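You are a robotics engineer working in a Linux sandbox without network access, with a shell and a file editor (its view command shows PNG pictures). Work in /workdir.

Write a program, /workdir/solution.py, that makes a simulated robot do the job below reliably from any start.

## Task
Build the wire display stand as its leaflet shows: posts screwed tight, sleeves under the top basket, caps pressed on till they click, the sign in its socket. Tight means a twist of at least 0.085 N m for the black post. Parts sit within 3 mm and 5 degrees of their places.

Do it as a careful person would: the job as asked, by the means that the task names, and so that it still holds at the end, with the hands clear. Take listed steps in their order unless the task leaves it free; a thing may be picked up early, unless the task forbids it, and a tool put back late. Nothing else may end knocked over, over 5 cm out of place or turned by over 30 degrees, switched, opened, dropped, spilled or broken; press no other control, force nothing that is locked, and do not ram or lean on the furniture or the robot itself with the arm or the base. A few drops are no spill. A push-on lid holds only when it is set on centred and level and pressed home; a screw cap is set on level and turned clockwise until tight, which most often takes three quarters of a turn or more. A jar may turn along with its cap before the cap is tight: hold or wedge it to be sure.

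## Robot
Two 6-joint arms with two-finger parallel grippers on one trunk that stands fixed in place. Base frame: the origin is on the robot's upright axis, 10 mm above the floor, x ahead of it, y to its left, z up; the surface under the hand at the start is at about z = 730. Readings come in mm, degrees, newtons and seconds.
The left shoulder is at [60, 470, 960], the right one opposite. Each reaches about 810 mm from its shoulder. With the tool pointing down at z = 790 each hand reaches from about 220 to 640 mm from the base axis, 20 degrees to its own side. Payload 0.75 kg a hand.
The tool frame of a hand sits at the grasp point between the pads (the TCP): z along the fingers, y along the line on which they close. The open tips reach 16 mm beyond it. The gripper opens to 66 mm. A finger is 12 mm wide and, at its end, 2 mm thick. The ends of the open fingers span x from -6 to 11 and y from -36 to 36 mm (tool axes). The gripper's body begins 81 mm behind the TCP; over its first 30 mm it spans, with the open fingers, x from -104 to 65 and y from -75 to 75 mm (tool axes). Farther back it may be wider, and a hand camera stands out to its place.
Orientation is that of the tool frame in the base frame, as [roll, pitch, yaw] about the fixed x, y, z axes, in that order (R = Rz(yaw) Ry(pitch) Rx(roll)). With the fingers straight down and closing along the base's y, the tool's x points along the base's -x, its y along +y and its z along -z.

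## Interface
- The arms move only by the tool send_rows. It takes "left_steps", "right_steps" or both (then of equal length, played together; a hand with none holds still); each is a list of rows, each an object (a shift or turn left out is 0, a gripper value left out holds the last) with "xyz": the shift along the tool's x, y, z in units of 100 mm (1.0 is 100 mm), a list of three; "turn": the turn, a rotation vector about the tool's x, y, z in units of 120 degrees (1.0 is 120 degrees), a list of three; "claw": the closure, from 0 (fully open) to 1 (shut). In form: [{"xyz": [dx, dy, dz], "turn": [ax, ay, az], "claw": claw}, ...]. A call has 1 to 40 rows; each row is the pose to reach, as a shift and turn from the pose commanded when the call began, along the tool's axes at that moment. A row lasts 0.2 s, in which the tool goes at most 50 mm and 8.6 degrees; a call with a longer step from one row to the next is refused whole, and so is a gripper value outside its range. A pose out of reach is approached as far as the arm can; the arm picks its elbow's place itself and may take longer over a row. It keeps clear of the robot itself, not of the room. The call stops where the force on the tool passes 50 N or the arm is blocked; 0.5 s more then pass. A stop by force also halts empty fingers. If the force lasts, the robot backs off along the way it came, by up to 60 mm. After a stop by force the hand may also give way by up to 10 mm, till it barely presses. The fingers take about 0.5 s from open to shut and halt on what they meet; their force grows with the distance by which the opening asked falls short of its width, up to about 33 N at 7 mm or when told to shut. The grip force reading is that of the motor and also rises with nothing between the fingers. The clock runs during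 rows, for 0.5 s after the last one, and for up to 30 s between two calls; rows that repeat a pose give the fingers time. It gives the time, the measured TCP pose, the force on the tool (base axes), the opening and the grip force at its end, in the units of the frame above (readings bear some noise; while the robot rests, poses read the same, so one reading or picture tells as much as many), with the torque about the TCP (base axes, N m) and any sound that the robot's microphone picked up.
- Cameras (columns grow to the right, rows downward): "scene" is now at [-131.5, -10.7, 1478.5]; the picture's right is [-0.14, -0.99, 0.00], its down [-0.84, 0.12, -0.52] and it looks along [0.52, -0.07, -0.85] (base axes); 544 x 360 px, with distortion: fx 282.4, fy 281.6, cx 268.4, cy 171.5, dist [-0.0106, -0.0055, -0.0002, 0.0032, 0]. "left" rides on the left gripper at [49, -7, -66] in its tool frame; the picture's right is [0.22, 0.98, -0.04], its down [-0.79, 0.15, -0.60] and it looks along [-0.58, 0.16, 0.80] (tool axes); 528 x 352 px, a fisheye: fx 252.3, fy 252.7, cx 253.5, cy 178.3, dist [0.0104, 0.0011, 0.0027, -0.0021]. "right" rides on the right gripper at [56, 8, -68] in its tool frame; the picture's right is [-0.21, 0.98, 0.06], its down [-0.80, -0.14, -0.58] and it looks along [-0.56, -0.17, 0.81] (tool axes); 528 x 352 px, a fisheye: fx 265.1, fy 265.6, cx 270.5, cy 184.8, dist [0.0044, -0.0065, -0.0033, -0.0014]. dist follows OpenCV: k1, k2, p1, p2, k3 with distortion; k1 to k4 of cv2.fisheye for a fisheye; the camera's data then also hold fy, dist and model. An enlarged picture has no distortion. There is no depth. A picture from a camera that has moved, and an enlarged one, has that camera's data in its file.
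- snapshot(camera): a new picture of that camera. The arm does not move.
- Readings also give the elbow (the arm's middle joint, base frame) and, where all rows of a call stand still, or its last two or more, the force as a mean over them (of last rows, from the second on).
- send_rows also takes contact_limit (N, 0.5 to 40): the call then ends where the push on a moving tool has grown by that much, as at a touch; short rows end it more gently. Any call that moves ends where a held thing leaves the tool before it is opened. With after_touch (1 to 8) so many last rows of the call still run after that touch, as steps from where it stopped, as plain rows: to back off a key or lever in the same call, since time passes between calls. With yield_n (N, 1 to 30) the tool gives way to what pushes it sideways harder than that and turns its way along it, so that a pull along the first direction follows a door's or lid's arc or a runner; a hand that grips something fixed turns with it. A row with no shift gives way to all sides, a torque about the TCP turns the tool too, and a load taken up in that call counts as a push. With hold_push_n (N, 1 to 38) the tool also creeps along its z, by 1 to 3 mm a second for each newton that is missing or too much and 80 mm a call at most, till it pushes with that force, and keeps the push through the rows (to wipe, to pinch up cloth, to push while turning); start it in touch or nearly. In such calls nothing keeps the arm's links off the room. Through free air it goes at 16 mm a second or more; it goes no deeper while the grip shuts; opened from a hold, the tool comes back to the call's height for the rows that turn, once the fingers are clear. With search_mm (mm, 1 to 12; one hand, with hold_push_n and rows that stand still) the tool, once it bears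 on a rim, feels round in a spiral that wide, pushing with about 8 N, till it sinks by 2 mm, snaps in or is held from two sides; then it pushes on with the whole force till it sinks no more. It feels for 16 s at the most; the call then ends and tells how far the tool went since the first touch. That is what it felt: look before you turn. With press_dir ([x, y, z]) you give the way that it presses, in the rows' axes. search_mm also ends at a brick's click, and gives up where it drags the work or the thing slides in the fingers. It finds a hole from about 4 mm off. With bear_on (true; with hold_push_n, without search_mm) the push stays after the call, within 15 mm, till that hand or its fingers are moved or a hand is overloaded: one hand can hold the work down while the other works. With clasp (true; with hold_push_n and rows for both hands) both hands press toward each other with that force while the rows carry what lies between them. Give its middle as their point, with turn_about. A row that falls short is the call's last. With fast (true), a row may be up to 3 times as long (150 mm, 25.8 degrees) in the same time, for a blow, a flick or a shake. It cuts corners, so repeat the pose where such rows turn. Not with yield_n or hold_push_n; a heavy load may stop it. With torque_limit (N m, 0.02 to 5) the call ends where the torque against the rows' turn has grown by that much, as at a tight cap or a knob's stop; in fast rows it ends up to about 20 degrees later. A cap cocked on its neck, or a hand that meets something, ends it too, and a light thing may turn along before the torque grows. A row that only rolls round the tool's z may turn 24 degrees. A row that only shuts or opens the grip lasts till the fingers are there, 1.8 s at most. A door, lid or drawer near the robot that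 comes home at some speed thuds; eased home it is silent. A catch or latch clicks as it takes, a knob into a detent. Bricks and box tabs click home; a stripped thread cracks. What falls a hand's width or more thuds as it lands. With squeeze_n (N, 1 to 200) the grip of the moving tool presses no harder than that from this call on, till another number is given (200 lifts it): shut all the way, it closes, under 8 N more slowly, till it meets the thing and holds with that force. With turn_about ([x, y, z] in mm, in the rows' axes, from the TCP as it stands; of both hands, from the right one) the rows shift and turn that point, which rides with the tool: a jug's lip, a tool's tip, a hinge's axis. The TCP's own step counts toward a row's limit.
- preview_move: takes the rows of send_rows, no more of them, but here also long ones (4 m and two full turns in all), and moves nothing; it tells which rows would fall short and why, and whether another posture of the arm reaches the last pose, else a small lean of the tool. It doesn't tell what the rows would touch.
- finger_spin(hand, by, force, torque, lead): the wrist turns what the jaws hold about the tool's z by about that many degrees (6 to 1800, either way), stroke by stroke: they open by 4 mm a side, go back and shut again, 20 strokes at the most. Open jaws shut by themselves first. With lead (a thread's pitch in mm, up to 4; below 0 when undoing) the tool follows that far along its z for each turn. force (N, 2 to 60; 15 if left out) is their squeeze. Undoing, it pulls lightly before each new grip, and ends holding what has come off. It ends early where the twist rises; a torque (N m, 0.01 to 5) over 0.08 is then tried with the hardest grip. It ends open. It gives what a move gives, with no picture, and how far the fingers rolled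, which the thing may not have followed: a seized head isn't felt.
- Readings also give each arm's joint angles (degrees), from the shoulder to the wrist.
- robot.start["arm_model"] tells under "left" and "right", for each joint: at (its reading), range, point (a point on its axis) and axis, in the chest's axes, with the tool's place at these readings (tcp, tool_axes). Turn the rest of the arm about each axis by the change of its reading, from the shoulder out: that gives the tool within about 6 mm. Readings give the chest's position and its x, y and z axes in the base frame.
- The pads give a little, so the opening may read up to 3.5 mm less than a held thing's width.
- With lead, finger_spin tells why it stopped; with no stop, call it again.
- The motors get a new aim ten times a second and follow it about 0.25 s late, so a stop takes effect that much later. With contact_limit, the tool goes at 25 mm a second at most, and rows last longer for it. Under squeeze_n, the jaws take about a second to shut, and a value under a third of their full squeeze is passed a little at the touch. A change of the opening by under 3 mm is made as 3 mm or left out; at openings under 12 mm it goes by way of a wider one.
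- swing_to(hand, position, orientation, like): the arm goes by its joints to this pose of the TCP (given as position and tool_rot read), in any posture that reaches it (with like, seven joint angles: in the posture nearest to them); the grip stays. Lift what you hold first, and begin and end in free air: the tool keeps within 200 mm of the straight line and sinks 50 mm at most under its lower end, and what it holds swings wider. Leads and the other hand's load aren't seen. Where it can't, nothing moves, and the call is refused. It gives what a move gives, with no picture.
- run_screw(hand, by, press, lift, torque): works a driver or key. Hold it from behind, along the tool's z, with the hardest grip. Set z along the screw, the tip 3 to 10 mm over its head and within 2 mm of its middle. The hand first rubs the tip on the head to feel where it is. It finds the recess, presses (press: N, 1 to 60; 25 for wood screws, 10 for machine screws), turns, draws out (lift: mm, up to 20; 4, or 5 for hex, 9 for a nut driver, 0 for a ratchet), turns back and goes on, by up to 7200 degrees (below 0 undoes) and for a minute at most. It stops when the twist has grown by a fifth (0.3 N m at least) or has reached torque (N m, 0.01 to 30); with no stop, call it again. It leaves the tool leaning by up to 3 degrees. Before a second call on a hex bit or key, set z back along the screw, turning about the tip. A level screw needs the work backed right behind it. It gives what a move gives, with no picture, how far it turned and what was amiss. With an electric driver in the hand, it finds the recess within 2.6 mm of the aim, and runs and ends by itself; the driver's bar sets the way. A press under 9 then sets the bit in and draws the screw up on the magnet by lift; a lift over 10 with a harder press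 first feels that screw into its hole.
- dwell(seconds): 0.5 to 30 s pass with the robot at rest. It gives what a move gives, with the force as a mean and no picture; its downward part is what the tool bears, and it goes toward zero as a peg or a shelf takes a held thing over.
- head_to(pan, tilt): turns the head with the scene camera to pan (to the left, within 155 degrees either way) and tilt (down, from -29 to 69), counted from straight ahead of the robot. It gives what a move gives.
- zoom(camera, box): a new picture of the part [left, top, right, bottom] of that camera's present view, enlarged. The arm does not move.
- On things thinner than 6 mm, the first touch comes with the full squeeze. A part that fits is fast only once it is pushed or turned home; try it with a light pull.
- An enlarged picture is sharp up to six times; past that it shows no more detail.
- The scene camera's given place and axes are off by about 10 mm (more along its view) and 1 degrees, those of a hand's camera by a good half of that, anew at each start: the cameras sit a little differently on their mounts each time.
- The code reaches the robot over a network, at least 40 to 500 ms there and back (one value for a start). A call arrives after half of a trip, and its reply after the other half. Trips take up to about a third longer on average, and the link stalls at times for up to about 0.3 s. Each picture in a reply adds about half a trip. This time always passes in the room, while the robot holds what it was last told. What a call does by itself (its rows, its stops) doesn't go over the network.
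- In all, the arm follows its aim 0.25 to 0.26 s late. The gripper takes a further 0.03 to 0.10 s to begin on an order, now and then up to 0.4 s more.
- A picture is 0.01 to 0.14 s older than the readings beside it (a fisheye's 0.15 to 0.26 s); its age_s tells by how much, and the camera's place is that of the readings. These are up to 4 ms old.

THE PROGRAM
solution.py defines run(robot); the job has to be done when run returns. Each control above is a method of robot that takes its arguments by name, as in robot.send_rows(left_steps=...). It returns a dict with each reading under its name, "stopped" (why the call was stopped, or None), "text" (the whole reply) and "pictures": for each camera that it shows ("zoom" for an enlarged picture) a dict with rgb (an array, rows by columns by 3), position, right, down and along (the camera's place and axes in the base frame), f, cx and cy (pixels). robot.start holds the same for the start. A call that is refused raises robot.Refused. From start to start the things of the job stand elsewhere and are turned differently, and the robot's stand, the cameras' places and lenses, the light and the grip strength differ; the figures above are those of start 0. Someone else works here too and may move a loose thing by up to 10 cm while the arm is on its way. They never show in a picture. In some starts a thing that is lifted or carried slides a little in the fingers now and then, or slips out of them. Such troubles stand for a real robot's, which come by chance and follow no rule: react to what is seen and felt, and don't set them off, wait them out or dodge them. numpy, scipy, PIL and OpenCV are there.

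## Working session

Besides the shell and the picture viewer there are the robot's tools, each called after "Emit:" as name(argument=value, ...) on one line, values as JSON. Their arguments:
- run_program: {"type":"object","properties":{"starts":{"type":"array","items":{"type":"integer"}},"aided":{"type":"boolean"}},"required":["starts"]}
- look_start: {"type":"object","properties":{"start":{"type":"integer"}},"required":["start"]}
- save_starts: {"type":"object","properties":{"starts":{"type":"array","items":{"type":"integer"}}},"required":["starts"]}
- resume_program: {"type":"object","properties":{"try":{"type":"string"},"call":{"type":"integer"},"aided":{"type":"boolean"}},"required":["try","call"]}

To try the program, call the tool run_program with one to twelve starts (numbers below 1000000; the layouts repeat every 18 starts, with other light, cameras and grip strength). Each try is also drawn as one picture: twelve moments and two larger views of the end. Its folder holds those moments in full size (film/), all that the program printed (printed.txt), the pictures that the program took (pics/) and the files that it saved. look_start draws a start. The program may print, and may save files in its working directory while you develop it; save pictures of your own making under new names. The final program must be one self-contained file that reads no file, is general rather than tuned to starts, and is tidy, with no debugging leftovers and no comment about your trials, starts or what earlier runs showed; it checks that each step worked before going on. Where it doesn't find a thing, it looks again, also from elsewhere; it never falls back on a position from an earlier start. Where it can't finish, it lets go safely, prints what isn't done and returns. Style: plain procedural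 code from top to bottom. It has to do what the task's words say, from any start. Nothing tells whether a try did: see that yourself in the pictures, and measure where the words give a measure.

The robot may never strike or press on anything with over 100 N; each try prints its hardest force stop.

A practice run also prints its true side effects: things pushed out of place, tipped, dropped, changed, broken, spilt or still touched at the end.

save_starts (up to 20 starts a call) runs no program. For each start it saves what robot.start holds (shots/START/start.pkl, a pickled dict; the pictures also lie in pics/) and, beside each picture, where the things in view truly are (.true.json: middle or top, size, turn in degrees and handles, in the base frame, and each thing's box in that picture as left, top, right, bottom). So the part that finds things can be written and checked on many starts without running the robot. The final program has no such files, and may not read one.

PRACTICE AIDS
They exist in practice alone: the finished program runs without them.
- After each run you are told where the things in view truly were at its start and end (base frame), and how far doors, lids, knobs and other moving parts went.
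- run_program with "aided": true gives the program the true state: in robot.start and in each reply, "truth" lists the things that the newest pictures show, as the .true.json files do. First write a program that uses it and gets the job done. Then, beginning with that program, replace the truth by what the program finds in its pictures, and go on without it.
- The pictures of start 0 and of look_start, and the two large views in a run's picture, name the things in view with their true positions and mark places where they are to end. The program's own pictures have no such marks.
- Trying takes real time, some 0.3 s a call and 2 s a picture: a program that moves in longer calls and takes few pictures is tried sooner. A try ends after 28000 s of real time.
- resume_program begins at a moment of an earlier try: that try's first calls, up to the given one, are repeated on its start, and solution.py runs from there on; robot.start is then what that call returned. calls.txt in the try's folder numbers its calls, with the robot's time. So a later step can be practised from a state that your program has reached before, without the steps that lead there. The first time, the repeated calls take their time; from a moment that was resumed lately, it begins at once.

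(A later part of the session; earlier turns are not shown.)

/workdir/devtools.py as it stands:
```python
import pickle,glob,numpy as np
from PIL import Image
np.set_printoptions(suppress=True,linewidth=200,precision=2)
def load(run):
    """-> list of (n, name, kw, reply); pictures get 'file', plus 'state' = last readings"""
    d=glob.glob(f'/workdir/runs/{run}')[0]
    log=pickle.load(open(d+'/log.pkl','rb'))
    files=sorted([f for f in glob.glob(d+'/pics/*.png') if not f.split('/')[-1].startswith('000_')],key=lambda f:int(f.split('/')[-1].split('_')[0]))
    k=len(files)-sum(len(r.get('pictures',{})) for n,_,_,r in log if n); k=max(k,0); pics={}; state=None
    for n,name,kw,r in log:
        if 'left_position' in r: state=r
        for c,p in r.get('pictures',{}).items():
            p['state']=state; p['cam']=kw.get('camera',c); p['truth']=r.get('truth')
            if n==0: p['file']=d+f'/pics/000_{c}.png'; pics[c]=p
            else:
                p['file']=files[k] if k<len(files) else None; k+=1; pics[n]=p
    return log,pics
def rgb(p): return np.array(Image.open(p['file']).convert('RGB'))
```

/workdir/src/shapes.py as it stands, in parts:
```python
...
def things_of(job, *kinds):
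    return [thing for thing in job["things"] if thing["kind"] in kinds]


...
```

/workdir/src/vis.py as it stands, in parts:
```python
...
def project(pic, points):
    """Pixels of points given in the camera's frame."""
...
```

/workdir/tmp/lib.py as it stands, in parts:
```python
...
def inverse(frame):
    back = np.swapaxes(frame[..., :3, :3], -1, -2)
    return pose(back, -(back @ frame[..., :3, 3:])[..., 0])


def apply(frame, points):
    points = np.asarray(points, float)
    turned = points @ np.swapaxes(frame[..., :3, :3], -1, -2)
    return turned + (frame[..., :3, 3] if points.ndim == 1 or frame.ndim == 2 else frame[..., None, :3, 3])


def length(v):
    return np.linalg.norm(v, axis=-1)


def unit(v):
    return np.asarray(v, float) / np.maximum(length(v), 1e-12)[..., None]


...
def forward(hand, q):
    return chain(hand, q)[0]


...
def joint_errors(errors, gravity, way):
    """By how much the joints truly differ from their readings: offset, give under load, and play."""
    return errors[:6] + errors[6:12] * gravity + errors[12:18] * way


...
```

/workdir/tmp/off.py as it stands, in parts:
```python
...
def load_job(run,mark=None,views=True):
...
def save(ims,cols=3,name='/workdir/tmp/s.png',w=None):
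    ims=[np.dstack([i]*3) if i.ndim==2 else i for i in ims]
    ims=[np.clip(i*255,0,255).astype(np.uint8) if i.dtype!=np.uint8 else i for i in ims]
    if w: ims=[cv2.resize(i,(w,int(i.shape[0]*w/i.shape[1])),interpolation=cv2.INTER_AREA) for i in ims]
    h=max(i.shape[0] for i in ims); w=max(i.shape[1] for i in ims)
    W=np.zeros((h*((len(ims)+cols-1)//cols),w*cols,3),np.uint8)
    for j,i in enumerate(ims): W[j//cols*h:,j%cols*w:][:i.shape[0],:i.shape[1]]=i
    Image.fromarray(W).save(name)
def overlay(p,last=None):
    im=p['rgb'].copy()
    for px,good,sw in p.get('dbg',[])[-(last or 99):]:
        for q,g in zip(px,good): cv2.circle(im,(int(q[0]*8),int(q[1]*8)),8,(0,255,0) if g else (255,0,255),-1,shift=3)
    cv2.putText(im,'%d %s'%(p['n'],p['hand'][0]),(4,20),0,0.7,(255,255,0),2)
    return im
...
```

```bash
cd /workdir; cat src/calib.py src/survey.py src/devlog.py build.sh
```

```text
# ---------------------------------------------------------------- looking

CLEAR_SIGHT = unit([-0.37, 0.0, 0.93])      # from the camera, in the tool's axes: past the fingertips
PARKED = np.array([30.0, -30.0, 130.0, 0.0, 55.0, 0.0])


def park(job, hand):
    """Draw an arm back from the table, rolling the hand if its load needs the room."""
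    now = true_joints(job, hand)
    if np.abs(now - PARKED)[:5].max() > 8:
        q = PARKED + np.outer(np.arange(-120, 121, 30), np.eye(6)[5])
        room = np.minimum(free_room(job, hand, q, hand_balls(job, hand), obstacles(job)), 60)
        ahead = arm_balls(hand, q, hand_balls(job, hand))[..., 0].max(-1) * bool(job[hand]["load"])
        travel(job, hand, q[np.argmax(room - np.abs(q[:, 5]) / 10 - ahead / 10)])


def viewpoints(job, hand, target, distances, rolls=(0,), margin=22.0, ignore=()):
    """Joint angles from which a hand's camera has the target in clear sight, and the camera's places there."""
    heading, tilt, roll, distance = grid(np.arange(-60, 61, 15), np.arange(-20, 61, 10), rolls, distances).T
    rots = tool_rot(bearing(hand, target) + heading, tilt, roll)
    cameras = target - distance[:, None] * (rots @ CLEAR_SIGHT)
    q = joints_for(hand, pose(rots, cameras - rots @ job[hand]["mount"][:3, 3]))
    good = np.abs(q[:, 4]) > 12
    q, cameras = q[good], cameras[good]
    good = free_room(job, hand, q, hand_balls(job, hand), obstacles(job)) > margin
    if job["surveyed"]:
        sight = target + unit(cameras - target)[:, None] * np.arange(30.0, min(distances), 8.0)[:, None]
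        seen = good & (ball_gaps(np.insert(sight, 3, 0.0, axis=-1), obstacles(job, ignore)).min(-1) > 8)
        good = seen if seen.any() else good
    return q[good], cameras[good]


def face(job, hand, target, distances=(200, 250, 300, 360, 440), avoid=(), ignore=()):
    """Turn a hand's camera on a point, from steeply above if it can, and from elsewhere than the places to avoid."""
    q, cameras = viewpoints(job, hand, target, distances, (-60, 0, 60), ignore=ignore)
    if not len(q):
        raise Trouble("the %s hand finds no place to look from" % hand)
    cost = length(cameras - target) / 100 - 4 * unit(cameras - target)[:, 2] + length(q - true_joints(job, hand)) / 120
    for place in avoid:
        cost += 4 * np.exp(-length(unit(cameras - target) - unit(place - target)) ** 2 / 0.15)
    travel(job, hand, q[np.argmin(cost)])
    return cameras[np.argmin(cost)]


def search_shelf(pic, rods, frames, hidden, blurs):
    """Among guessed poses (in the camera's frame) and their offspring, the one that lays the rods best on dark lines."""
    chance = np.random.default_rng(1)
    seen = (hidden == 0).astype(np.float32)
    dark = np.clip(0.9 - tints(pic).max(-1), 0, 1) * seen
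    for blur in blurs:
        points = points_along(rods[(rods[:, 6] > 1.5) | (blur < 4)], max(12.0, 2.2 * blur))
        sigma = blur * pic["f"] / np.median(length(frames[:, :3, 3]))
        fine, wide = (cv2.GaussianBlur(dark, (0, 0), s) / (cv2.GaussianBlur(seen, (0, 0), s) + 1e-3) for s in (sigma, 3 * sigma))
        lines = (fine - wide) * seen
        scores = np.concatenate([sample(lines, project(pic, apply(some, points[:, :3])), 0) @ (points[:, 3] * points[:, 4])
                                 for some in np.array_split(frames, 1 + len(frames) // 2000)])
        best = frames[np.argsort(-scores)[:40]]
        parents = np.repeat(best, 30, axis=0)
        noise = chance.normal(size=(len(parents), 7)) * blur
        frames = np.vstack([best, shift(0.5 * noise[:, :3] + 1.5 * noise[:, 3:4] * unit(parents[:, :3, 3]))
                            @ parents @ pose(rot_of(noise[:, 4:] * [0.3, 0.3, 0.35]))])
    return best[0]


def fit_shelf(job, pic, kind, frame, reaches=(5, 3, 2, 1.5, 1.5), hidden=None):
    return fit_shape(pic, tints(pic).max(-1), shape_of(job, kind), frame, doubt_of(5, 20), reaches, hidden)


def shelves_in(job, pic):
    """Search a whole picture for the two wire shelves and tell the base from the basket."""
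    x, y, yaw = grid(np.arange(340, 740, 9), np.arange(-330, 330, 9), np.arange(-180, 0, 7.5)).T
    guesses = inverse(pic["pose"]) @ pose(rot_z(yaw), np.stack([x, y, np.full_like(x, job["table"] + 9)], -1))
    hidden, found = cv2.dilate(pic["hidden"], disc(10)), []
    for _ in range(2):
        frame = search_shelf(pic, rods_of(job, "basket"), guesses, hidden, (7, 6, 5, 4, 3, 2.5, 2, 1.5))
        found.append({"basket": fit_shelf(job, pic, "basket", frame),
                      "base": fit_shelf(job, pic, "base", frame @ shift(-UP * SHELF_HEIGHT * job["scale"]))})
        corners = project(pic, apply(frame, np.vstack([CORNERS * 1.1, CORNERS * 1.1 + 24 * UP])))
        cv2.fillConvexPoly(hidden, cv2.convexHull(corners.astype(np.int32)), 255)
    pairs = [{"base": first["base"], "basket": second["basket"]} for first, second in (found, found[::-1])]
    return max(pairs, key=lambda pair: pair["base"]["share"] + pair["basket"]["share"])


# ---------------------------------------------------------------- finding out how arms and cameras truly stand
#
# The unknowns are, for each arm, 18 joint errors and its camera's turn and shift; then the kit's scale,
# the table's height, and x, y and yaw of the base and of the basket.

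ARM_DOUBT = np.array([1.5, 1.5, 1.5, 3, 3, 3, 0.001, 0.1, 0.1, 0.3, 0.3, 0.3] + [0.08] * 6 + [0.6] * 3 + [5.0] * 3)
FIRST_DOUBT = np.concatenate([ARM_DOUBT, ARM_DOUBT, [0.03, 12.0], np.full(6, 200.0)])
FIRST_UNKNOWN = {"left": 0, "right": 24, "scale": 48, "table": 49, "base": 50, "basket": 53}


def use_unknowns(job, unknowns):
    job.update(unknowns=unknowns, scale=unknowns[FIRST_UNKNOWN["scale"]], table=unknowns[FIRST_UNKNOWN["table"]])
    for hand in HANDS:
        own = unknowns[FIRST_UNKNOWN[hand]:][:24]
        job[hand].update(errors=own[:18], mount=job[hand]["told_mount"] @ pose(rot_of(own[18:21]), own[21:]))
    for kind in ("base", "basket"):
        x, y, yaw = unknowns[FIRST_UNKNOWN[kind]:][:3]
        job[kind]["pose"] = pose(rot_z(yaw), [x, y, job["table"]])


def sighting_slopes(job, hand, kind, q, gravity, way):
    """The camera's pose, and how each unknown turns and shifts a shelf's seen pose against its supposed one."""
    tool, points, axes = chain(hand, q + joint_errors(job[hand]["errors"], gravity, way))
    camera, place = tool @ job[hand]["mount"], job[kind]["pose"][:3, 3]
    by_joint = np.hstack([axes, np.radians(np.cross(axes, place - points))]).T
    own_axes = camera[:3, :3]
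    slopes = np.zeros((6, len(FIRST_DOUBT)))
    slopes[:, FIRST_UNKNOWN[hand]:][:, :24] = np.hstack([
        by_joint, by_joint * gravity, by_joint * way,
        np.vstack([own_axes, np.radians(np.cross(own_axes.T, place - camera[:3, 3])).T]),
        np.vstack([np.zeros((3, 3)), own_axes])])
    slopes[3:, FIRST_UNKNOWN["scale"]] = (place - camera[:3, 3]) / job["scale"]
    slopes[5, FIRST_UNKNOWN["table"]] = -1.0
    slopes[[3, 4, 2], FIRST_UNKNOWN[kind] + np.arange(3)] = -1.0
    return camera, slopes


def solve_unknowns(job, first_guess, sightings):
    """Fit the unknowns to all sightings of the shelves. Returns their covariance."""
    for loose in (100.0, 30.0, 10.0, 5.0, 4.0, 4.0):
        normal = np.diag(FIRST_DOUBT ** -2.0)
        pull = normal @ (job["unknowns"] - first_guess)
        for pic, kind, fit, scale in sightings:
            camera, slopes = sighting_slopes(job, pic["hand"], kind, pic["q"], pic["gravity"], pic["way"])
            seen = camera @ pose(fit["pose"][:3, :3], fit["pose"][:3, 3] * job["scale"] / scale)
            error = np.roll(pose_gap(seen, job[kind]["pose"]), 3)
            to_world = np.kron(np.eye(2), seen[:3, :3])
            doubt = 4 * np.linalg.inv(fit["told"] + 1e-4 * np.eye(6)) + doubt_of(0.08, 0.35)
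            weight = to_world @ np.linalg.inv(doubt * (9 if pic.get("model") == "fisheye" else 1)) @ to_world.T
            fit["error"] = error  #dev
            weight /= 1 + error @ weight @ error / loose ** 2
            normal += slopes.T @ weight @ slopes
            pull += slopes.T @ weight @ error
        use_unknowns(job, job["unknowns"] - np.linalg.solve(normal, pull))
    return np.linalg.inv(normal)


def find_shelves(job):
    """Look over the table till base and basket are both found. Returns those first sightings."""
    places, lead = [], None
    for hand, y in (("left", 40), ("left", -90), ("left", 160), ("right", 0), ("right", 120), ("right", -140)):
        park(job, OTHER[hand])
        places.append(face(job, hand, np.array([520.0, lead or y, job["table"]]), (380, 430, 480), places))
        pic = take_picture(job, hand)
        job["views"].append(pic)
        fits = shelves_in(job, pic)
        note(job, "shelves", [(round(fit["share"], 2), int(fit["count"])) for fit in fits.values()])  #dev
        good = [fit for fit in fits.values() if fit["share"] > 0.62 and fit["count"] > 120]
        lead = (pic["pose"] @ good[0]["pose"])[1, 3] if good else None
        if len(good) == 2:
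            for kind, fit in fits.items():
                if yaw_of(pic["pose"] @ fit["pose"]) > 0:
                    fit.update(fit_shelf(job, pic, kind, fit["pose"] @ pose(rot_z(180.0))))
                seen = pic["pose"] @ fit["pose"]
                job["unknowns"][FIRST_UNKNOWN[kind]:][:3] = seen[0, 3], seen[1, 3], yaw_of(seen)
            use_unknowns(job, job["unknowns"])
            return [(pic, kind, fit, job["scale"]) for kind, fit in fits.items()]
    raise Trouble("the base and the basket are not to be seen")


def calibrate(job):
    """Look at the shelves from the poses that are least well known, till both arms' errors are found."""
    sightings = find_shelves(job)
    first_guess = job["unknowns"].copy()
    doubt = solve_unknowns(job, first_guess, sightings)
    chance = np.random.default_rng(2)
    for hand in HANDS:
        park(job, OTHER[hand])
        good_views = 0
        for view in range(20):
            kind = ("basket", "base")[view % 2]
            options = viewpoints(job, hand, job[kind]["pose"][:3, 3], (250, 290, 340, 390), np.arange(-120, 121, 40),
                                 45.0 if good_views < 4 else 22.0)[0]
            options = chance.permutation(options[np.abs(options[:, 3]) < 70])[:40]
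            if not len(options):
                continue
            slopes = np.array([sighting_slopes(job, hand, kind, q, gravity_torques(hand, q), np.sign(q - job[hand]["q"]))[1]
                               for q in options]) / np.array([0.15] * 3 + [0.5] * 3)[:, None]
            gains = np.linalg.slogdet(np.eye(6) + slopes @ doubt @ np.swapaxes(slopes, 1, 2))[1]
            travel(job, hand, options[np.argmax(gains)])
            job["views"].append(take_picture(job, hand))
            pic = take_picture(job, hand, outer_points(job, job[kind]), 135 if good_views < 3 else 100)
            before = len(sightings)
            for shelf in ("base", "basket"):
                slopes = sighting_slopes(job, hand, shelf, pic["q"], pic["gravity"], pic["way"])[1]
                spread = 2 * slopes @ doubt @ slopes.T + doubt_of(0.3, 1.5)
                noise = chance.multivariate_normal(np.zeros(6), spread, 3000)
                frame = job[shelf]["pose"]
                guesses = inverse(pic["pose"]) @ pose(rot_of(noise[:, :3]) @ frame[:3, :3], frame[:3, 3] + noise[:, 3:])
                blurs = (6, 5, 4, 3, 2, 1.5) if np.trace(spread[3:, 3:]) > 50 else (2.5, 1.5)
                fit = fit_shelf(job, pic, shelf, search_shelf(pic, rods_of(job, shelf), guesses, pic["hidden"], blurs))
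                if fit["share"] > 0.7 and fit["count"] > 250:
                    sightings.append((pic, shelf, fit, job["scale"]))
            doubt = solve_unknowns(job, first_guess, sightings)
            good_views += len(sightings) > before
            if good_views == 10:
                break
        errors = np.array([fit["error"] for pic, _, fit, _ in sightings if pic["hand"] == hand and not pic.get("model")])  #dev
        note(job, "cal", hand, view + 1, len(errors), np.sqrt(np.mean(errors ** 2, 0)), job[hand]["errors"][:6])  #dev
        if good_views < 6:
            raise Trouble("the %s camera does not see the shelves well enough" % hand)


# ---------------------------------------------------------------- finding the parts

CELL = 3.0
PLAN = np.stack(np.meshgrid(np.arange(240, 870, CELL), np.arange(-620, 620, CELL), indexing="ij"), -1)
BLUE, GREY, RED, DARK = range(4)
BOARD_TOP = 4.0
HOLDER_TOP = 33.0


def colour_masks(pic):
    if "masks" not in pic:
        red, green, blue = np.moveaxis(np.log(tints(pic)), -1, 0)
        pic["masks"] = np.uint8(255) * np.stack([(np.abs(red - blue) < 0.13) & (np.abs(green) < 0.5),
                                 (red - blue > 0.16) & (red - blue < 0.58) & (green > -0.45),
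                                 (red - 1.5 * green + 0.5 * blue > 0.4) & (red > -0.3), green < -0.8], -1)
    return pic["masks"]


def plan_view(job, views, height, in_front=(), aslant=False):
    """For each cell of the plan at this height, the share of the views that show each colour there."""
    points = np.insert(PLAN, 2, job["table"] + height, axis=-1).astype(np.float32)
    total, weights = 0.0, 0.0
    for pic in views:
        pixels, sight = pixels_of(pic, points), pic["pose"][:3, 3] - points
        past_side_table = apply(inverse(job["corner"]), points + sight * (160 - height) / sight[..., 2:])[..., 1] > -20
        weight = (sample(covered_by(job, pic, in_front), pixels, 255) == 0) * past_side_table * (300 / length(sight)) ** 2
        weight *= 2 * unit(sight)[..., 0] ** 2 if aslant else 1
        total, weights = total + sample(colour_masks(pic), pixels) * weight[..., None], weights + weight
    return (total / 255 / (weights[..., None] + 0.2)).astype(np.float32)


def on_plan(layer, points):
    return sample(layer.astype(np.float32), (points[..., 1::-1] - PLAN[0, 0, ::-1]) / CELL, 0)


def blurred(layer, radius):
    kernel = disc(radius / CELL).astype(np.float32)
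    return cv2.filter2D(layer.astype(np.float32), -1, kernel / kernel.sum())


def patches(mask):
    labels, count = ndimage.label(mask)
    return sorted((labels == label + 1 for label in range(count)), key=np.sum, reverse=True)


def peaks(score, least, apart):
    """The places where a score is highest, best first."""
    found, score = [], score * (PLAN[..., 0] < 790)
    while score.max() > least and len(found) < 8:
        gaps = length(PLAN - PLAN[np.unravel_index(score.argmax(), score.shape)])
        weight = np.maximum(score - 0.7 * score.max(), 0) * (gaps < 10)
        found.append(np.tensordot(weight, PLAN, 2) / weight.sum())
        PEAKS.append(round(float(score.max()), 2))  #dev
        score = score * (gaps > apart)
    return found
PEAKS = []  #dev


def map_table(job, views):
    """Find the blue top, and its corner at the front on the right."""
    blue = ndimage.binary_opening(plan_view(job, views, 0)[..., BLUE] > 0.4)
    cells = PLAN[blue & patches(ndimage.binary_dilation(blue, iterations=2))[0]]
    hull = cv2.convexHull(cells.astype(np.float32))[:, 0]
    turns = rot_z(np.arange(-10, 10.1, 0.25))[:, :2, :2]
    turn = turns[np.argmax(((hull - cells.mean(0)) @ turns).min(1) @ [2, 1])]
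    job["corner"] = pose(rot_z(yaw_of(turn)), np.append(turn @ (hull @ turn).min(0), 0))


def inland(job):
    """How far each cell of the plan lies from the table's front and right edges."""
    return ((PLAN - job["corner"][:2, 3]) @ job["corner"][:2, :2]).min(-1)


def find_signs(job, views):
    band = plan_view(job, views, BOARD_TOP + (BAND_FOOT + SIGN_TOP) / 2 * job["scale"], aslant=True)[..., RED]
    large = ndimage.binary_opening(plan_view(job, views, 10)[..., RED] > 0.3, disc(15 / CELL))
    band *= (inland(job) > -30) & (blurred(large, 60) < 0.01)
    cells, yaws = PLAN[band > 0.15], np.arange(-180, 0, 3.0)
    if not len(cells):
        return []
    frames = pose(rot_z(yaws), np.insert(cells, 2, job["table"] + BOARD_TOP, axis=1)[:, None])
    along, *aside = (on_plan(band, apply(frames, grid(np.linspace(-45, 45, 16), ys, (0,)) * job["scale"])).mean(-1)
                     for ys in ((-1.5, 1.5), (-14, -22), (14, 22)))
    score = along - 1.5 * np.maximum(*aside)
    found = []
    while score.max() > 0.1 and len(found) < 5:
        PEAKS.append(round(float(score.max()), 2))  #dev
        found.append(frames[np.unravel_index(score.argmax(), score.shape)])
        score[length(cells - found[-1][:2, 3]) < 70] = 0
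    return found


def find_posts(job, views):
    dark = [plan_view(job, views, BOARD_TOP + height * job["scale"])[..., DARK] for height in (RING_TOP, POST_LENGTH - 5)]
    score = blurred(np.minimum(*dark), 4) - 0.7 * blurred(dark[1], 24) - blurred(plan_view(job, views, HOLDER_TOP)[..., BLUE], 18)
    return [shift([*place, job["table"] + BOARD_TOP]) for place in peaks(score * (inland(job) > 15), 0.25, 35)]


def find_small_parts(job, views, kind):
    colour, height = {"cap": (RED, 10), "sleeve": (GREY, 11)}[kind]
    layer = plan_view(job, views, height, things_of(job, "sign"))
    blob = blurred(layer[..., colour], 10)
    score = blob - 1.5 * ndimage.grey_opening(blob, footprint=disc(24 / CELL)) - blurred(layer[..., BLUE], 7)
    return [shift([*place, job["table"] + BOARD_TOP / 2]) for place in peaks(score * (inland(job) > -8), 0.3, 24)]


def likeness(job, views, thing):
    """How well a supposed thing's outline shows in the nearest pictures, and where they put it."""
    middle = outer_points(job, thing).mean(0)
    views = sorted(views, key=lambda pic: length(pic["pose"][:3, 3] - middle) + 4.0 * sample(pic["hidden"], pixels_of(pic, middle), 255))
    fits = [measure(job, pic, thing, doubt_of(2, (3, 3, 1.5))) for pic in views[:5]]
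    shares = np.array([fit["share"] * (fit["count"] > 8) for fit in fits])
    best = np.argsort(shares)[-3:]
    return shares[best].mean(), pose(thing["pose"][:3, :3], np.median([fits[i]["pose"][:3, 3] for i in best], axis=0))


def find_kind(job, views, kind):
    """Poses of the things of one kind that the views show, the surest first."""
    if kind in ("sleeve", "cap"):
        frames = find_small_parts(job, views, kind)
    else:
        frames = {"sign": find_signs, "post": find_posts}[kind](job, views)
    checked = [likeness(job, views, {"kind": kind, "pose": frame, "state": "loose"}) for frame in frames]
    note(job, "found", kind, PEAKS, np.array([one[0] for one in checked]))  #dev
    PEAKS.clear()  #dev
    found = []
    for rank in sorted(range(len(frames)), key=lambda rank: 0.03 * rank - checked[rank][0]):
        share, frame = checked[rank]
        if share > 0.3 and all(length(frame[:3, 3] - other[:3, 3]) > 18 for other in found):
            found.append(frame)
    return found


def map_clutter(job, views):
    """Make obstacles of all else on the table: the posts' holder, the board with the sign's blocks, the leaflet."""
    ground = plan_view(job, views, 0)
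    taken = (ground[..., BLUE] < 0.08) & (inland(job) > 0)
    job["clutter"] = [box_in(sign["pose"], (0, 0), (32, 11), 0, -4, 17) for sign in things_of(job, "sign")]
    for patch in patches(ndimage.binary_opening(taken, disc(20 / CELL))):
        centre, size, yaw = cv2.minAreaRect(PLAN[patch].astype(np.float32))
        kinds = [thing["kind"] for thing in job["things"] if on_plan(patch, thing["pose"][:3, 3]) > 0.5]
        top = HOLDER_TOP if "post" in kinds else BOARD_TOP if "sign" in kinds else 120 if centre[0] > 720 else 70
        job["clutter"].append(prism(centre, yaw, np.array(size) / 2 + CELL, 0, 0, job["table"] + top))
        if top == BOARD_TOP:
            job["board"] = pose(rot_z(yaw), [*centre, 0]), np.array(size) / 2 + CELL


def look_over(job, places, cameras):
    """Take a whole picture of each place on the table, with the nearer hand and from a new side."""
    views = []
    for hand in ("right", "left"):
        for place in places:
            if (place[1] > job["middle"]) == (hand == "left"):
                park(job, OTHER[hand])
                cameras.append(face(job, hand, np.append(place, job["table"]), avoid=cameras[len(views)::len(places)]))
                views.append(take_picture(job, hand))
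    return views


def survey(job):
    """Find all the parts, and the side of the basket on which its socket sits."""
    job["middle"] = job["base"]["pose"][1, 3]
    views, cameras = [locate_camera(job, pic) for pic in job.pop("views")], []
    map_table(job, views)
    edge = job["corner"][1, 3]
    places = np.vstack([grid((350, 520, 680), (edge + 60, edge + 200)), grid((420, 600), (job["middle"] + 150, job["middle"] + 260))])
    for _ in range(3):
        views += look_over(job, places, cameras)
        map_table(job, views)
        if read_views(job, views):
            job["surveyed"] = True
            return
    raise Trouble("not all the parts are to be seen")


def read_views(job, views):
    del job["things"][2:]
    for kind, count in WANTED.items():
        for frame in find_kind(job, views, kind)[:count]:
            new_thing(job, kind, frame)
    map_clutter(job, views)
    sides = job["basket"]["pose"] @ pose(rot_z(np.array([0.0, 180.0])))
    dark = blurred(plan_view(job, views, 20)[..., DARK], 4)
    darkness = on_plan(dark, apply(sides, (SOCKET + grid((-8, 0, 8), (2,), (0,))) * job["scale"])).mean(-1)
    note(job, "socket", darkness)  #dev
    job["basket"]["pose"] = sides[np.argmax(darkness)]
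    return len(job["things"]) == 2 + sum(WANTED.values())

# ---- development only ----
import pickle, time, traceback, zlib, base64
np.set_printoptions(suppress=True, precision=2, linewidth=200, legacy='1.25')
class Logged:
    def __init__(s, robot):
        s.r = robot; s.start = robot.start; s.Refused = robot.Refused; s.n = 0
        s.log = [(0, 'start', {}, s.strip(robot.start))]; s.truth = robot.start.get('truth')
    def strip(s, r):
        o = {k: v for k, v in r.items() if k != 'pictures'}
        o['pictures'] = {c: {k: v for k, v in p.items() if k != 'rgb'} for c, p in r.get('pictures', {}).items()}
        return o
    def __getattr__(s, name):
        def f(**kw):
            s.n += 1
            try:
                r = getattr(s.r, name)(**kw)
            except s.Refused as e:
                s.log.append((s.n, name, kw, {'refused': str(e)})); NOTES.append('%d refused %s' % (s.n, str(e)[:150])); raise
            s.log.append((s.n, name, kw, s.strip(r)))
            if r.get('truth'): s.truth = r['truth']
            for k, v in r.items():
                if 'out of reach' in k or 'sound' in k or 'hear' in k: NOTES.append('%d %s: %s' % (s.n, k[:80], str(v)[:80]))
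            return r
        return f
EXTRA = {'pics': {}, 'marks': {}}; NOTES = []
def note(job, *what):
    NOTES.append('%d ' % job['robot'].n + ' '.join('%.2f' % w if isinstance(w, (float, np.floating)) else str(w) for w in what))
def slim(p): return {k: v for k, v in p.items() if k not in ('rgb', 'tints', 'hidden')}
_take = take_picture
def take_picture(job, *a, **k):
    p = _take(job, *a, **k); p['dbg'] = []; EXTRA['pics'][p['n']] = slim(p); return p
def frozen(job):
    j = {k: v for k, v in job.items() if k not in ('robot', 'views')}
    for h in HANDS: j[h] = dict(j[h], lens=dict(slim(j[h]['lens']), shape=j[h]['lens']['rgb'].shape))
    return zlib.compress(pickle.dumps(j))
def thaw(robot, blob):
    job = pickle.loads(zlib.decompress(blob)); job.update(robot=robot, views=[])
    for h in HANDS: job[h]['lens']['rgb'] = np.zeros(job[h]['lens']['shape'], np.uint8)
    return job
def mark(job, name):
    EXTRA['marks'][name] = (job['robot'].n, frozen(job)); note(job, 'MARK', name)
_inner_run = run
def run(robot):
    L = Logged(robot)
    t0 = time.time(); c0 = time.process_time()
    try:
        _inner_run(L)
    except Exception:
        NOTES.append(" > ".join(f.name + ":" + str(f.lineno) for f in traceback.extract_tb(__import__("sys").exc_info()[2])[2:]) + " " + traceback.format_exc().splitlines()[-1]); print(traceback.format_exc().splitlines()[-1])
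    finally:
        pickle.dump(L.log, open('log.pkl', 'wb'))
        pickle.dump(EXTRA, open('extra.pkl', 'wb'))
        open('notes.txt', 'w').write('\n'.join(NOTES) + '\n')
        print('real %.0f s, cpu %.0f s' % (time.time() - t0, time.process_time() - c0))
#!/bin/bash
# usage: build.sh main-file   (dev build)
cd /workdir; : > tmp/lib.py
for f in kin motion shapes space world vis calib survey plan skills steps start; do [ -f src/$f.py ] && cat src/$f.py >> tmp/lib.py; done
cat tmp/lib.py "$@" src/devlog.py > solution.py; python -c "import ast;ast.parse(open('solution.py').read())"
```

```bash
cd /workdir; cat tmp/off.py tmp/ov.py tmp/ed.py tmp/u3.py both.sh tmp/t7.py; ls runs | tr '\n' ' '
```

```text
import os; os.environ['OMP_NUM_THREADS']='1'
import sys,pickle,zlib,glob,time,json
sys.path.insert(0,'/workdir')
import devtools, lib
from lib import *
from PIL import Image
np.set_printoptions(suppress=True,linewidth=200,precision=2,legacy='1.25')
lib.note=lambda job,*a: print(*['%.2f'%w if isinstance(w,(float,np.floating)) else w for w in a]) if job.get('verbose',1) else None
def load_job(run,mark=None,views=True):
    d=glob.glob(f'/workdir/runs/{run}')[0]
    ex=pickle.load(open(d+'/extra.pkl','rb'))
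    n,blob=ex['marks'][mark or list(ex['marks'])[-1]]
    job=pickle.loads(zlib.decompress(blob)); job['views']=[]; job['n']=n
    for h in HANDS: job[h]['lens']['rgb']=np.zeros(job[h]['lens']['shape'],np.uint8)
    log,files=devtools.load(run)
    job['log']=log; job['ex']=ex
    def pic(k):
        p=dict(ex['pics'][k]); p.setdefault('other arm',np.zeros((0,4))); p['rgb']=devtools.rgb(files[k]); return locate_camera(job,p)
    job['pic']=pic
    if views: job['views']=[pic(k) for k,p in ex['pics'].items() if p.get('model')=='fisheye' and k<=n]
    return job
def truths(job,upto=None):
    out=[]
    for n,name,kw,r in job['log']:
        if upto and n>upto: break
        for t in r.get('truth') or []:
            if 'centre' in t and not any(o['name']==t['name'] and np.allclose(o['centre'],t['centre'],atol=3) for o in out): out.append(t)
    return out
def save(ims,cols=3,name='/workdir/tmp/s.png',w=None):
    ims=[np.dstack([i]*3) if i.ndim==2 else i for i in ims]
    ims=[np.clip(i*255,0,255).astype(np.uint8) if i.dtype!=np.uint8 else i for i in ims]
    if w: ims=[cv2.resize(i,(w,int(i.shape[0]*w/i.shape[1])),interpolation=cv2.INTER_AREA) for i in ims]
    h=max(i.shape[0] for i in ims); w=max(i.shape[1] for i in ims)
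    W=np.zeros((h*((len(ims)+cols-1)//cols),w*cols,3),np.uint8)
    for j,i in enumerate(ims): W[j//cols*h:,j%cols*w:][:i.shape[0],:i.shape[1]]=i
    Image.fromarray(W).save(name)
def overlay(p,last=None):
    im=p['rgb'].copy()
    for px,good,sw in p.get('dbg',[])[-(last or 99):]:
        for q,g in zip(px,good): cv2.circle(im,(int(q[0]*8),int(q[1]*8)),8,(0,255,0) if g else (255,0,255),-1,shift=3)
    cv2.putText(im,'%d %s'%(p['n'],p['hand'][0]),(4,20),0,0.7,(255,255,0),2)
    return im
NAMES={'base':'stand base','basket':'top basket','sign':'price sign','post':'black post','sleeve':'tapered sleeve','cap':'post cap'}
def check(job,T):
    o={}
    for t in job['things']:
        c=np.array([u['centre'][:2] for u in T if u['name']==NAMES[t['kind']]]); d=t['pose'][:2,3]-c; o.setdefault(t['kind'],[]).append(d[np.argmin(length(d))])
    return ' '.join('%s%s'%(k,np.round(length(np.array(v))).astype(int)) for k,v in o.items())
def draw_plan(job,k=0.55,extra=()):
    W,H=int(1200*k),int(540*k); im=np.full((H,W,3),255,np.uint8)
    px=lambda p:(int((660-p[1])*k),int((790-p[0])*k))
    for sy in (470,-470): cv2.circle(im,px((60,sy)),int(568*k),(0,200,0),1)
    cv2.polylines(im,[np.array([px(apply(job['corner'],p)) for p in ([600,0,0],[0,0,0],[0,1200,0])])],False,(0,0,255),1)
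    def dp(p,col):
        cx,cy,c,s,hx,hy,r,b,t=p
        if hx==0: cv2.circle(im,px((cx,cy)),int(r*k),col,-1)
        else: cv2.polylines(im,[np.array([px((cx+c*hx*a-s*hy*b,cy+s*hx*a+c*hy*b)) for a,b in ((1,1),(1,-1),(-1,-1),(-1,1))])],True,col,1)
    for p in job['clutter']: dp(p,(220,140,0))
    for t in job['things']:
        for p in thing_prisms(job,t['kind'],t['pose']): dp(p,{'cap':(255,0,0),'sleeve':(150,150,150),'sign':(255,0,0),'basket':(200,0,200)}.get(t['kind'],(0,0,0)))
    for kind,fr,col in extra:
        for p in thing_prisms(job,kind,fr): dp(p,col)
    cv2.rectangle(im,(0,0),(W-1,H-1),(0,0,0),1)
    return im
"""ov.py cols w RUN:id,id ... -> overlays"""
from off import *
ims=[]
for a in sys.argv[3:]:
    run,ids=a.split(':'); run=os.path.basename(glob.glob('/workdir/runs/%s*'%run)[0]) if '_' not in run else run
    ex=pickle.load(open('/workdir/runs/%s/extra.pkl'%run,'rb')); log,files=devtools.load(run)
    ids=[k for k in ex['pics'] if int(ids.split('-')[0])<=k<=int(ids.split('-')[1])] if '-' in ids else ids.split(',')
    for k in ids:
        raw=str(k).endswith('r'); k=int(str(k).rstrip('r'))
        p=dict(ex['pics'][k],rgb=devtools.rgb(files[k]))
        if raw: p['dbg']=[]
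        ims.append(overlay(p))
save(ims,int(sys.argv[1]),w=int(sys.argv[2]))
def sub(f,a,b):
    f='/workdir/src/%s.py'%f; s=open(f).read(); assert s.count(a)==1,(f,s.count(a),a); open(f,'w').write(s.replace(a,b))
def func(f,name,new):
    """replace a top-level function (or delete it if new is empty)"""
    import re
    f='/workdir/src/%s.py'%f; s=open(f).read(); m=re.search(r'^def %s\(.*?(?=^\S|\Z)'%name,s[0:],re.S|re.M)
    a=s.index('def %s('%name); m=re.search(r'^[^\s]',s[a+4:],re.M) ; 
    rest=s[a:].split('\n'); k=1
    while k<len(rest) and (rest[k]=='' or rest[k][0] in ' \t'): k+=1
    tail='\n'.join(rest[k:]); new=new.strip('\n')
    open(f,'w').write((s[:a]+(new+'\n\n\n' if new else '')+tail).rstrip('\n')+'\n')
from off import *
job=load_job('036_start16','has-sign0',False); s=things_of(job,'sign')[0]
ims=[]
for k,own in ((215,214),(223,222)):
    p=job['pic'](k); s['pose']=job['pic'](own)['tool']@s['held']; ims.append(cv2.resize(p['hidden'],(600,600))); p['hidden']*=0
    best=max((measure(job,p,dict(s,pose=s['pose']@shift([dx,0,0])),doubt_of(2,(5,2,3))) for dx in (-30,)),key=lambda f:f['share'])
    print(best['share'],(inverse(s['pose'])@best['pose'])[:3,3]); F=best['pose']
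    im=cv2.resize(p['rgb'],None,fx=4,fy=4,interpolation=cv2.INTER_CUBIC)
    for y in (-2,2):
        px=pixels_of(p,apply(F,np.array([[-10,y,28.2],[-10,y,0],[10,y,0],[10,y,28.2]])*job['scale']))
        cv2.polylines(im,[np.int32((px+.5)*4*8)],False,(0,255,0) if y>0 else (255,0,0),1,shift=3)
    c=np.int32(px.mean(0)*4); ims.append(im[max(c[1]-300,0):c[1]+300,max(c[0]-300,0):c[0]+300])
save(ims,4,w=450)
import json
J=pickle.load(open('jobs.pkl','rb'))
for k,j in J.items() if isinstance(J,dict) else enumerate(J):
    T=[t for f in glob.glob(f'/workdir/shots/{k}/pics/*true.json') for t in json.load(open(f))['things'] if t['name']=='price sign']
    s=things_of(j,'sign')[0]
    if T: print(k,apply(inverse(s['pose']),T[0]['centre'])[:2],yaw_of(s['pose'])-T[0]['yaw'],end=' | ')
(python tmp/$1 0 1 2 3 4 5 6 7 8 > tmp/o1.txt 2>&1 & python tmp/$1 9 10 11 12 13 14 15 16 17 > tmp/o2.txt 2>&1; wait); cat tmp/o1.txt tmp/o2.txt
python -c "
from PIL import Image; import numpy as np
Image.fromarray(np.vstack([np.array(Image.open('tmp/s%d.png'%k)) for k in (0,9)])).save('tmp/s.png')" 2>/dev/null
from off import *
J=pickle.load(open('tmp/jobs.pkl','rb')); ims=[]
def d(p):
    if not np.isfinite(p['cost']): return '--'
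    return '%s%s%.0f/%d'%(p['hand'][0],'>' if p.get('giver') is not None else '',p['cost'],180-tilt_of(p['tool']))
def load(h,tool,fr): return '%.1f'%gravity_torques(h,joints_for(h,tool),.38,(inverse(tool)@fr)[:3,3])[1]
for s,job in J.items():
    if len(sys.argv)>1 and str(s) not in sys.argv: continue
    t0=time.time(); old=[(t,t['pose']) for t in job['things']]; o=[]; ex=[]
    try:
        choose_work_place(job); f=job['work']; o=[f[:2,3].round(),yaw_of(f).round(),tilt_of(f).round(1)]; ex=[('base',f,(0,160,160))]
        sg=things_of(job,'sign')[0]; P=later_obstacles(job,'sign',job['things']); B=job['basket']
        o+=['sign',d(plan_fetch(job,sg,seat_costs(job,'sign'),P,P))]
        p=plan_parking(job); o+=['park',d(p),load(p['hand'],p['tool'],B['pose']),load(p['hand'],p['spot']@inverse(B['pose'])@p['tool'],p['spot'])]
        job['parking']=inverse(job['base']['pose'])@p['spot']; B['pose']=p['spot']; B['state']='placed'; ex.append(('basket',f@job['parking'],(120,120,255)))
        p=plan_slide(job,obstacles(job,things_of(job,'base','basket','sleeve','cap'))); o+=['slide',d(p)]
        swept=[one for fr in p['path'][::2] for one in thing_prisms(job,'basket',fr)]
        for phase in (0,1):
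            for kind in ('sleeve','cap'):
                if phase: o.append(kind)
                for part,k,c in pairings(job,kind,range(4)):
                    inway=ball_gaps(placed_balls(part['pose'],thing_balls(job,kind)),swept).min()<8
                    inway|=least_costs(job,kind,part['pose'],later_obstacles(job,kind,[part])).min()>7+least_costs(job,kind,part['pose'],obstacles(job,[part])).min()
                    if (c>1.5*RELAY_COST if phase else inway):
                        p=plan_relay(job,part,seat_costs(job,kind,k),swept*(1-phase)); o.append('%.0f%s:%s'%(c,'*'*(1-phase),d(p)))
                        if p['cost']<(c if phase else np.inf): part['pose']=p['spot']; ex.append((kind,p['spot'],(0,0,255) if kind=='sleeve' else (255,150,0)))
                    elif phase: o.append('%.0f'%c)
            set_pose(job,job['base'],f)
        o+=['post']+['%.0f'%c for _,k,c in pairings(job,'post',[0,3,1,2][:len(things_of(job,'post'))])]
        p=plan_fetch(job,B,seat_costs(job,'basket'),later_obstacles(job,'basket')); o+=['basket',d(p),load(p['hand'],p['tool'],B['pose'])]
    except Trouble as e: o.append(str(e))
    print(s,*o,'%.0fs'%(time.time()-t0),flush=True)
    for t,q in old: t['pose']=q
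    ims.append(draw_plan(job,0.3,ex)); cv2.putText(ims[-1],str(s),(4,20),0,0.7,(0,0,0),2)
save(ims,5,'/workdir/tmp/s%s.png'%(sys.argv+[''])[1])
002_start0 003_start1 003_start1005 003_start18 004_start1 005_start0 006_start0 007_start0 007_start1 007_start3 007_start6 008_start0 009_start0 010_start0 010_start6 011_start0 012_start0 013_start0 014_start0 015_start0 016_start0 017_start0 018_start0 020_start0 020_start1 021_start2 021_start3 021_start4 021_start5 021_start6 021_start7 021_start8 021_start9 022_start10 022_start11 022_start12 022_start13 022_start14 022_start15 022_start16 022_start17 023_start10 024_start10 025_start10 026_start10 027_start10 028_start10 029_start16 030_start16 031_start16 032_start16 033_start16 034_start16 035_start16 036_start16 
```

```bash
cd /workdir/tmp; grep -v '  fit' ../runs/036_start16/notes.txt | tail -22; python ov.py 3 520 036:215r,223r,214r
```

```text
169 placed cap [0.53 1.42 0.2 ]
169 MARK on-cap2
180 press 10 [ 0.97 -0.57  0.54] [ 2.5 -3.1 12.1] False
181 press 16 [ 1.18 -0.82  1.51] [ 2.6 -3.3 16.4] False
182 press 22 [ 1.2  -0.97  2.54] [-1.5  2.4 18.5] False
183 heard: snap
183 press 28 [ 0.89 -1.33  2.39] [-3.3  4.8 24.1] True
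188 pressed [ True  True] [0.93 0.16 0.08]
188 MARK cap2
188 fetch sign 0 right 2.34 28.00
199 close in sign [ 0.93 -0.02 -1.1 ]
200 grip right sign 2.40 [-0.51 -0.    0.98]
201 MARK has-sign0
204 refused it found no way there; nothing moved
207 refused it found no way there; nothing moved
232 probe sign 0 [-2.14 -1.03  2.52] [  2.49  -0.89 -10.9 ] [ -9.3 -10.8  -2.9]
235 seen [  1.22   0.33 -11.09] [-1.25  0.62 -0.5 ]
236 down [ 1.57 -0.34 -1.79] [11.5 13.   1.1]
237 heard: thud
241 placed sign [ 1.79 -2.41  1.43]
241 MARK on-sign0
241 MARK sign0
```

View /workdir/tmp/s.png

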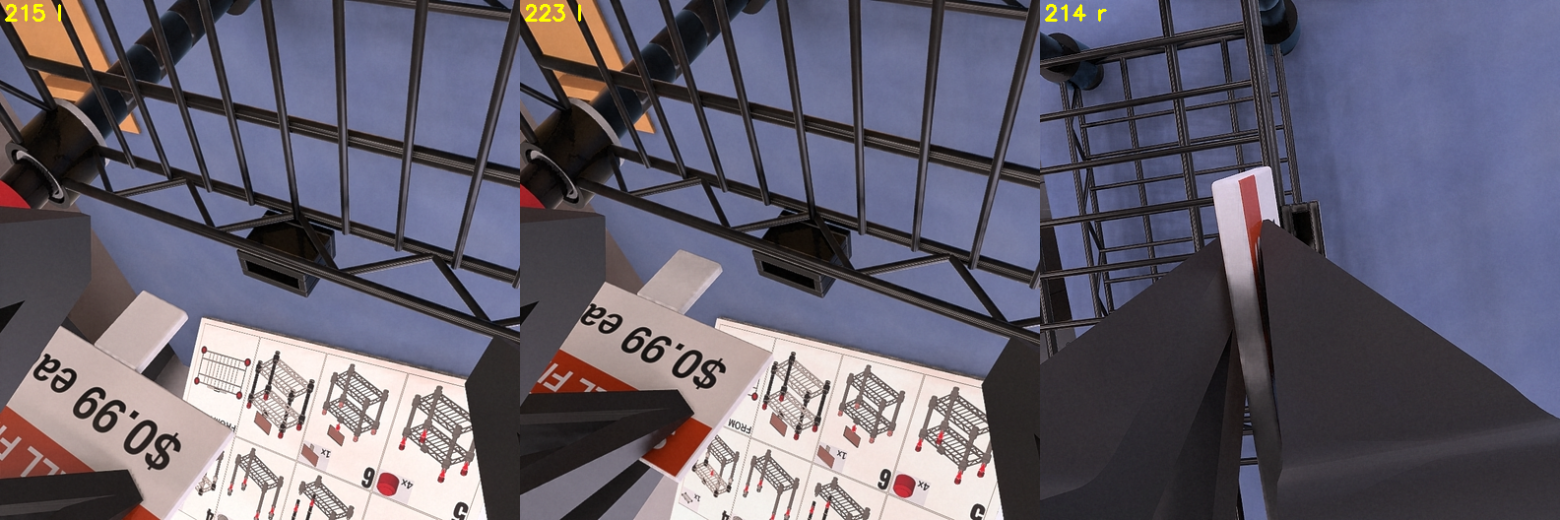

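```bash
cd /workdir/tmp; cat > v1.py <<'E'
from off import *
ims=[]
for run in sorted(glob.glob('/workdir/runs/02[12]_*'))[:16]:
    run=os.path.basename(run)
    try: job=load_job(run,'survey',False)
    except Exception as e: print(run,e); continue
    s=things_of(job,'sign')[0]; c=apply(s['pose'],[0,0,50])
    best=None
    for k,p in job['ex']['pics'].items():
        p=dict(p); tool=forward(p['hand'],p['q']+joint_errors(job[p['hand']]['errors'],p['gravity'],p['way'])); P=tool@job[p['hand']]['mount']
        loc=apply(inverse(P),c); px=project(p,loc)
        if loc[2]>30 and 60<px[0]<470 and 60<px[1]<(300 if p.get('model') else 470):
            sc=p['f']/length(loc)*abs(unit(c-P[:3,3])@s['pose'][:3,1])
            if best is None or sc>best[0]: best=(sc,k)
    print(run,best)
    p=job['pic'](best[1]); p['dbg']=[]; ims.append(overlay(p))
save(ims,6,w=310)
E
python v1.py
```

```text
021_start2 (1.9166465462788334, 118)
021_start3 (1.1373251041911594, 112)
021_start4 (0.4525766973524505, 96)
021_start5 (1.8114737914108066, 130)
021_start6 (1.3375645823520208, 118)
021_start7 (1.1290084363684119, 168)
021_start8 (0.36489986972300653, 12)
021_start9 (1.287103739938564, 126)
022_start10 (0.5412528148648152, 134)
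022_start11 (0.8845148213251453, 35)
022_start12 (0.6288170869376747, 10)
022_start13 (0.7854539649510844, 26)
022_start14 (0.5589587220381406, 85)
022_start15 (0.513035939070582, 98)
022_start16 (0.5452809655127815, 100)
022_start17 (0.5993364976091672, 107)
```

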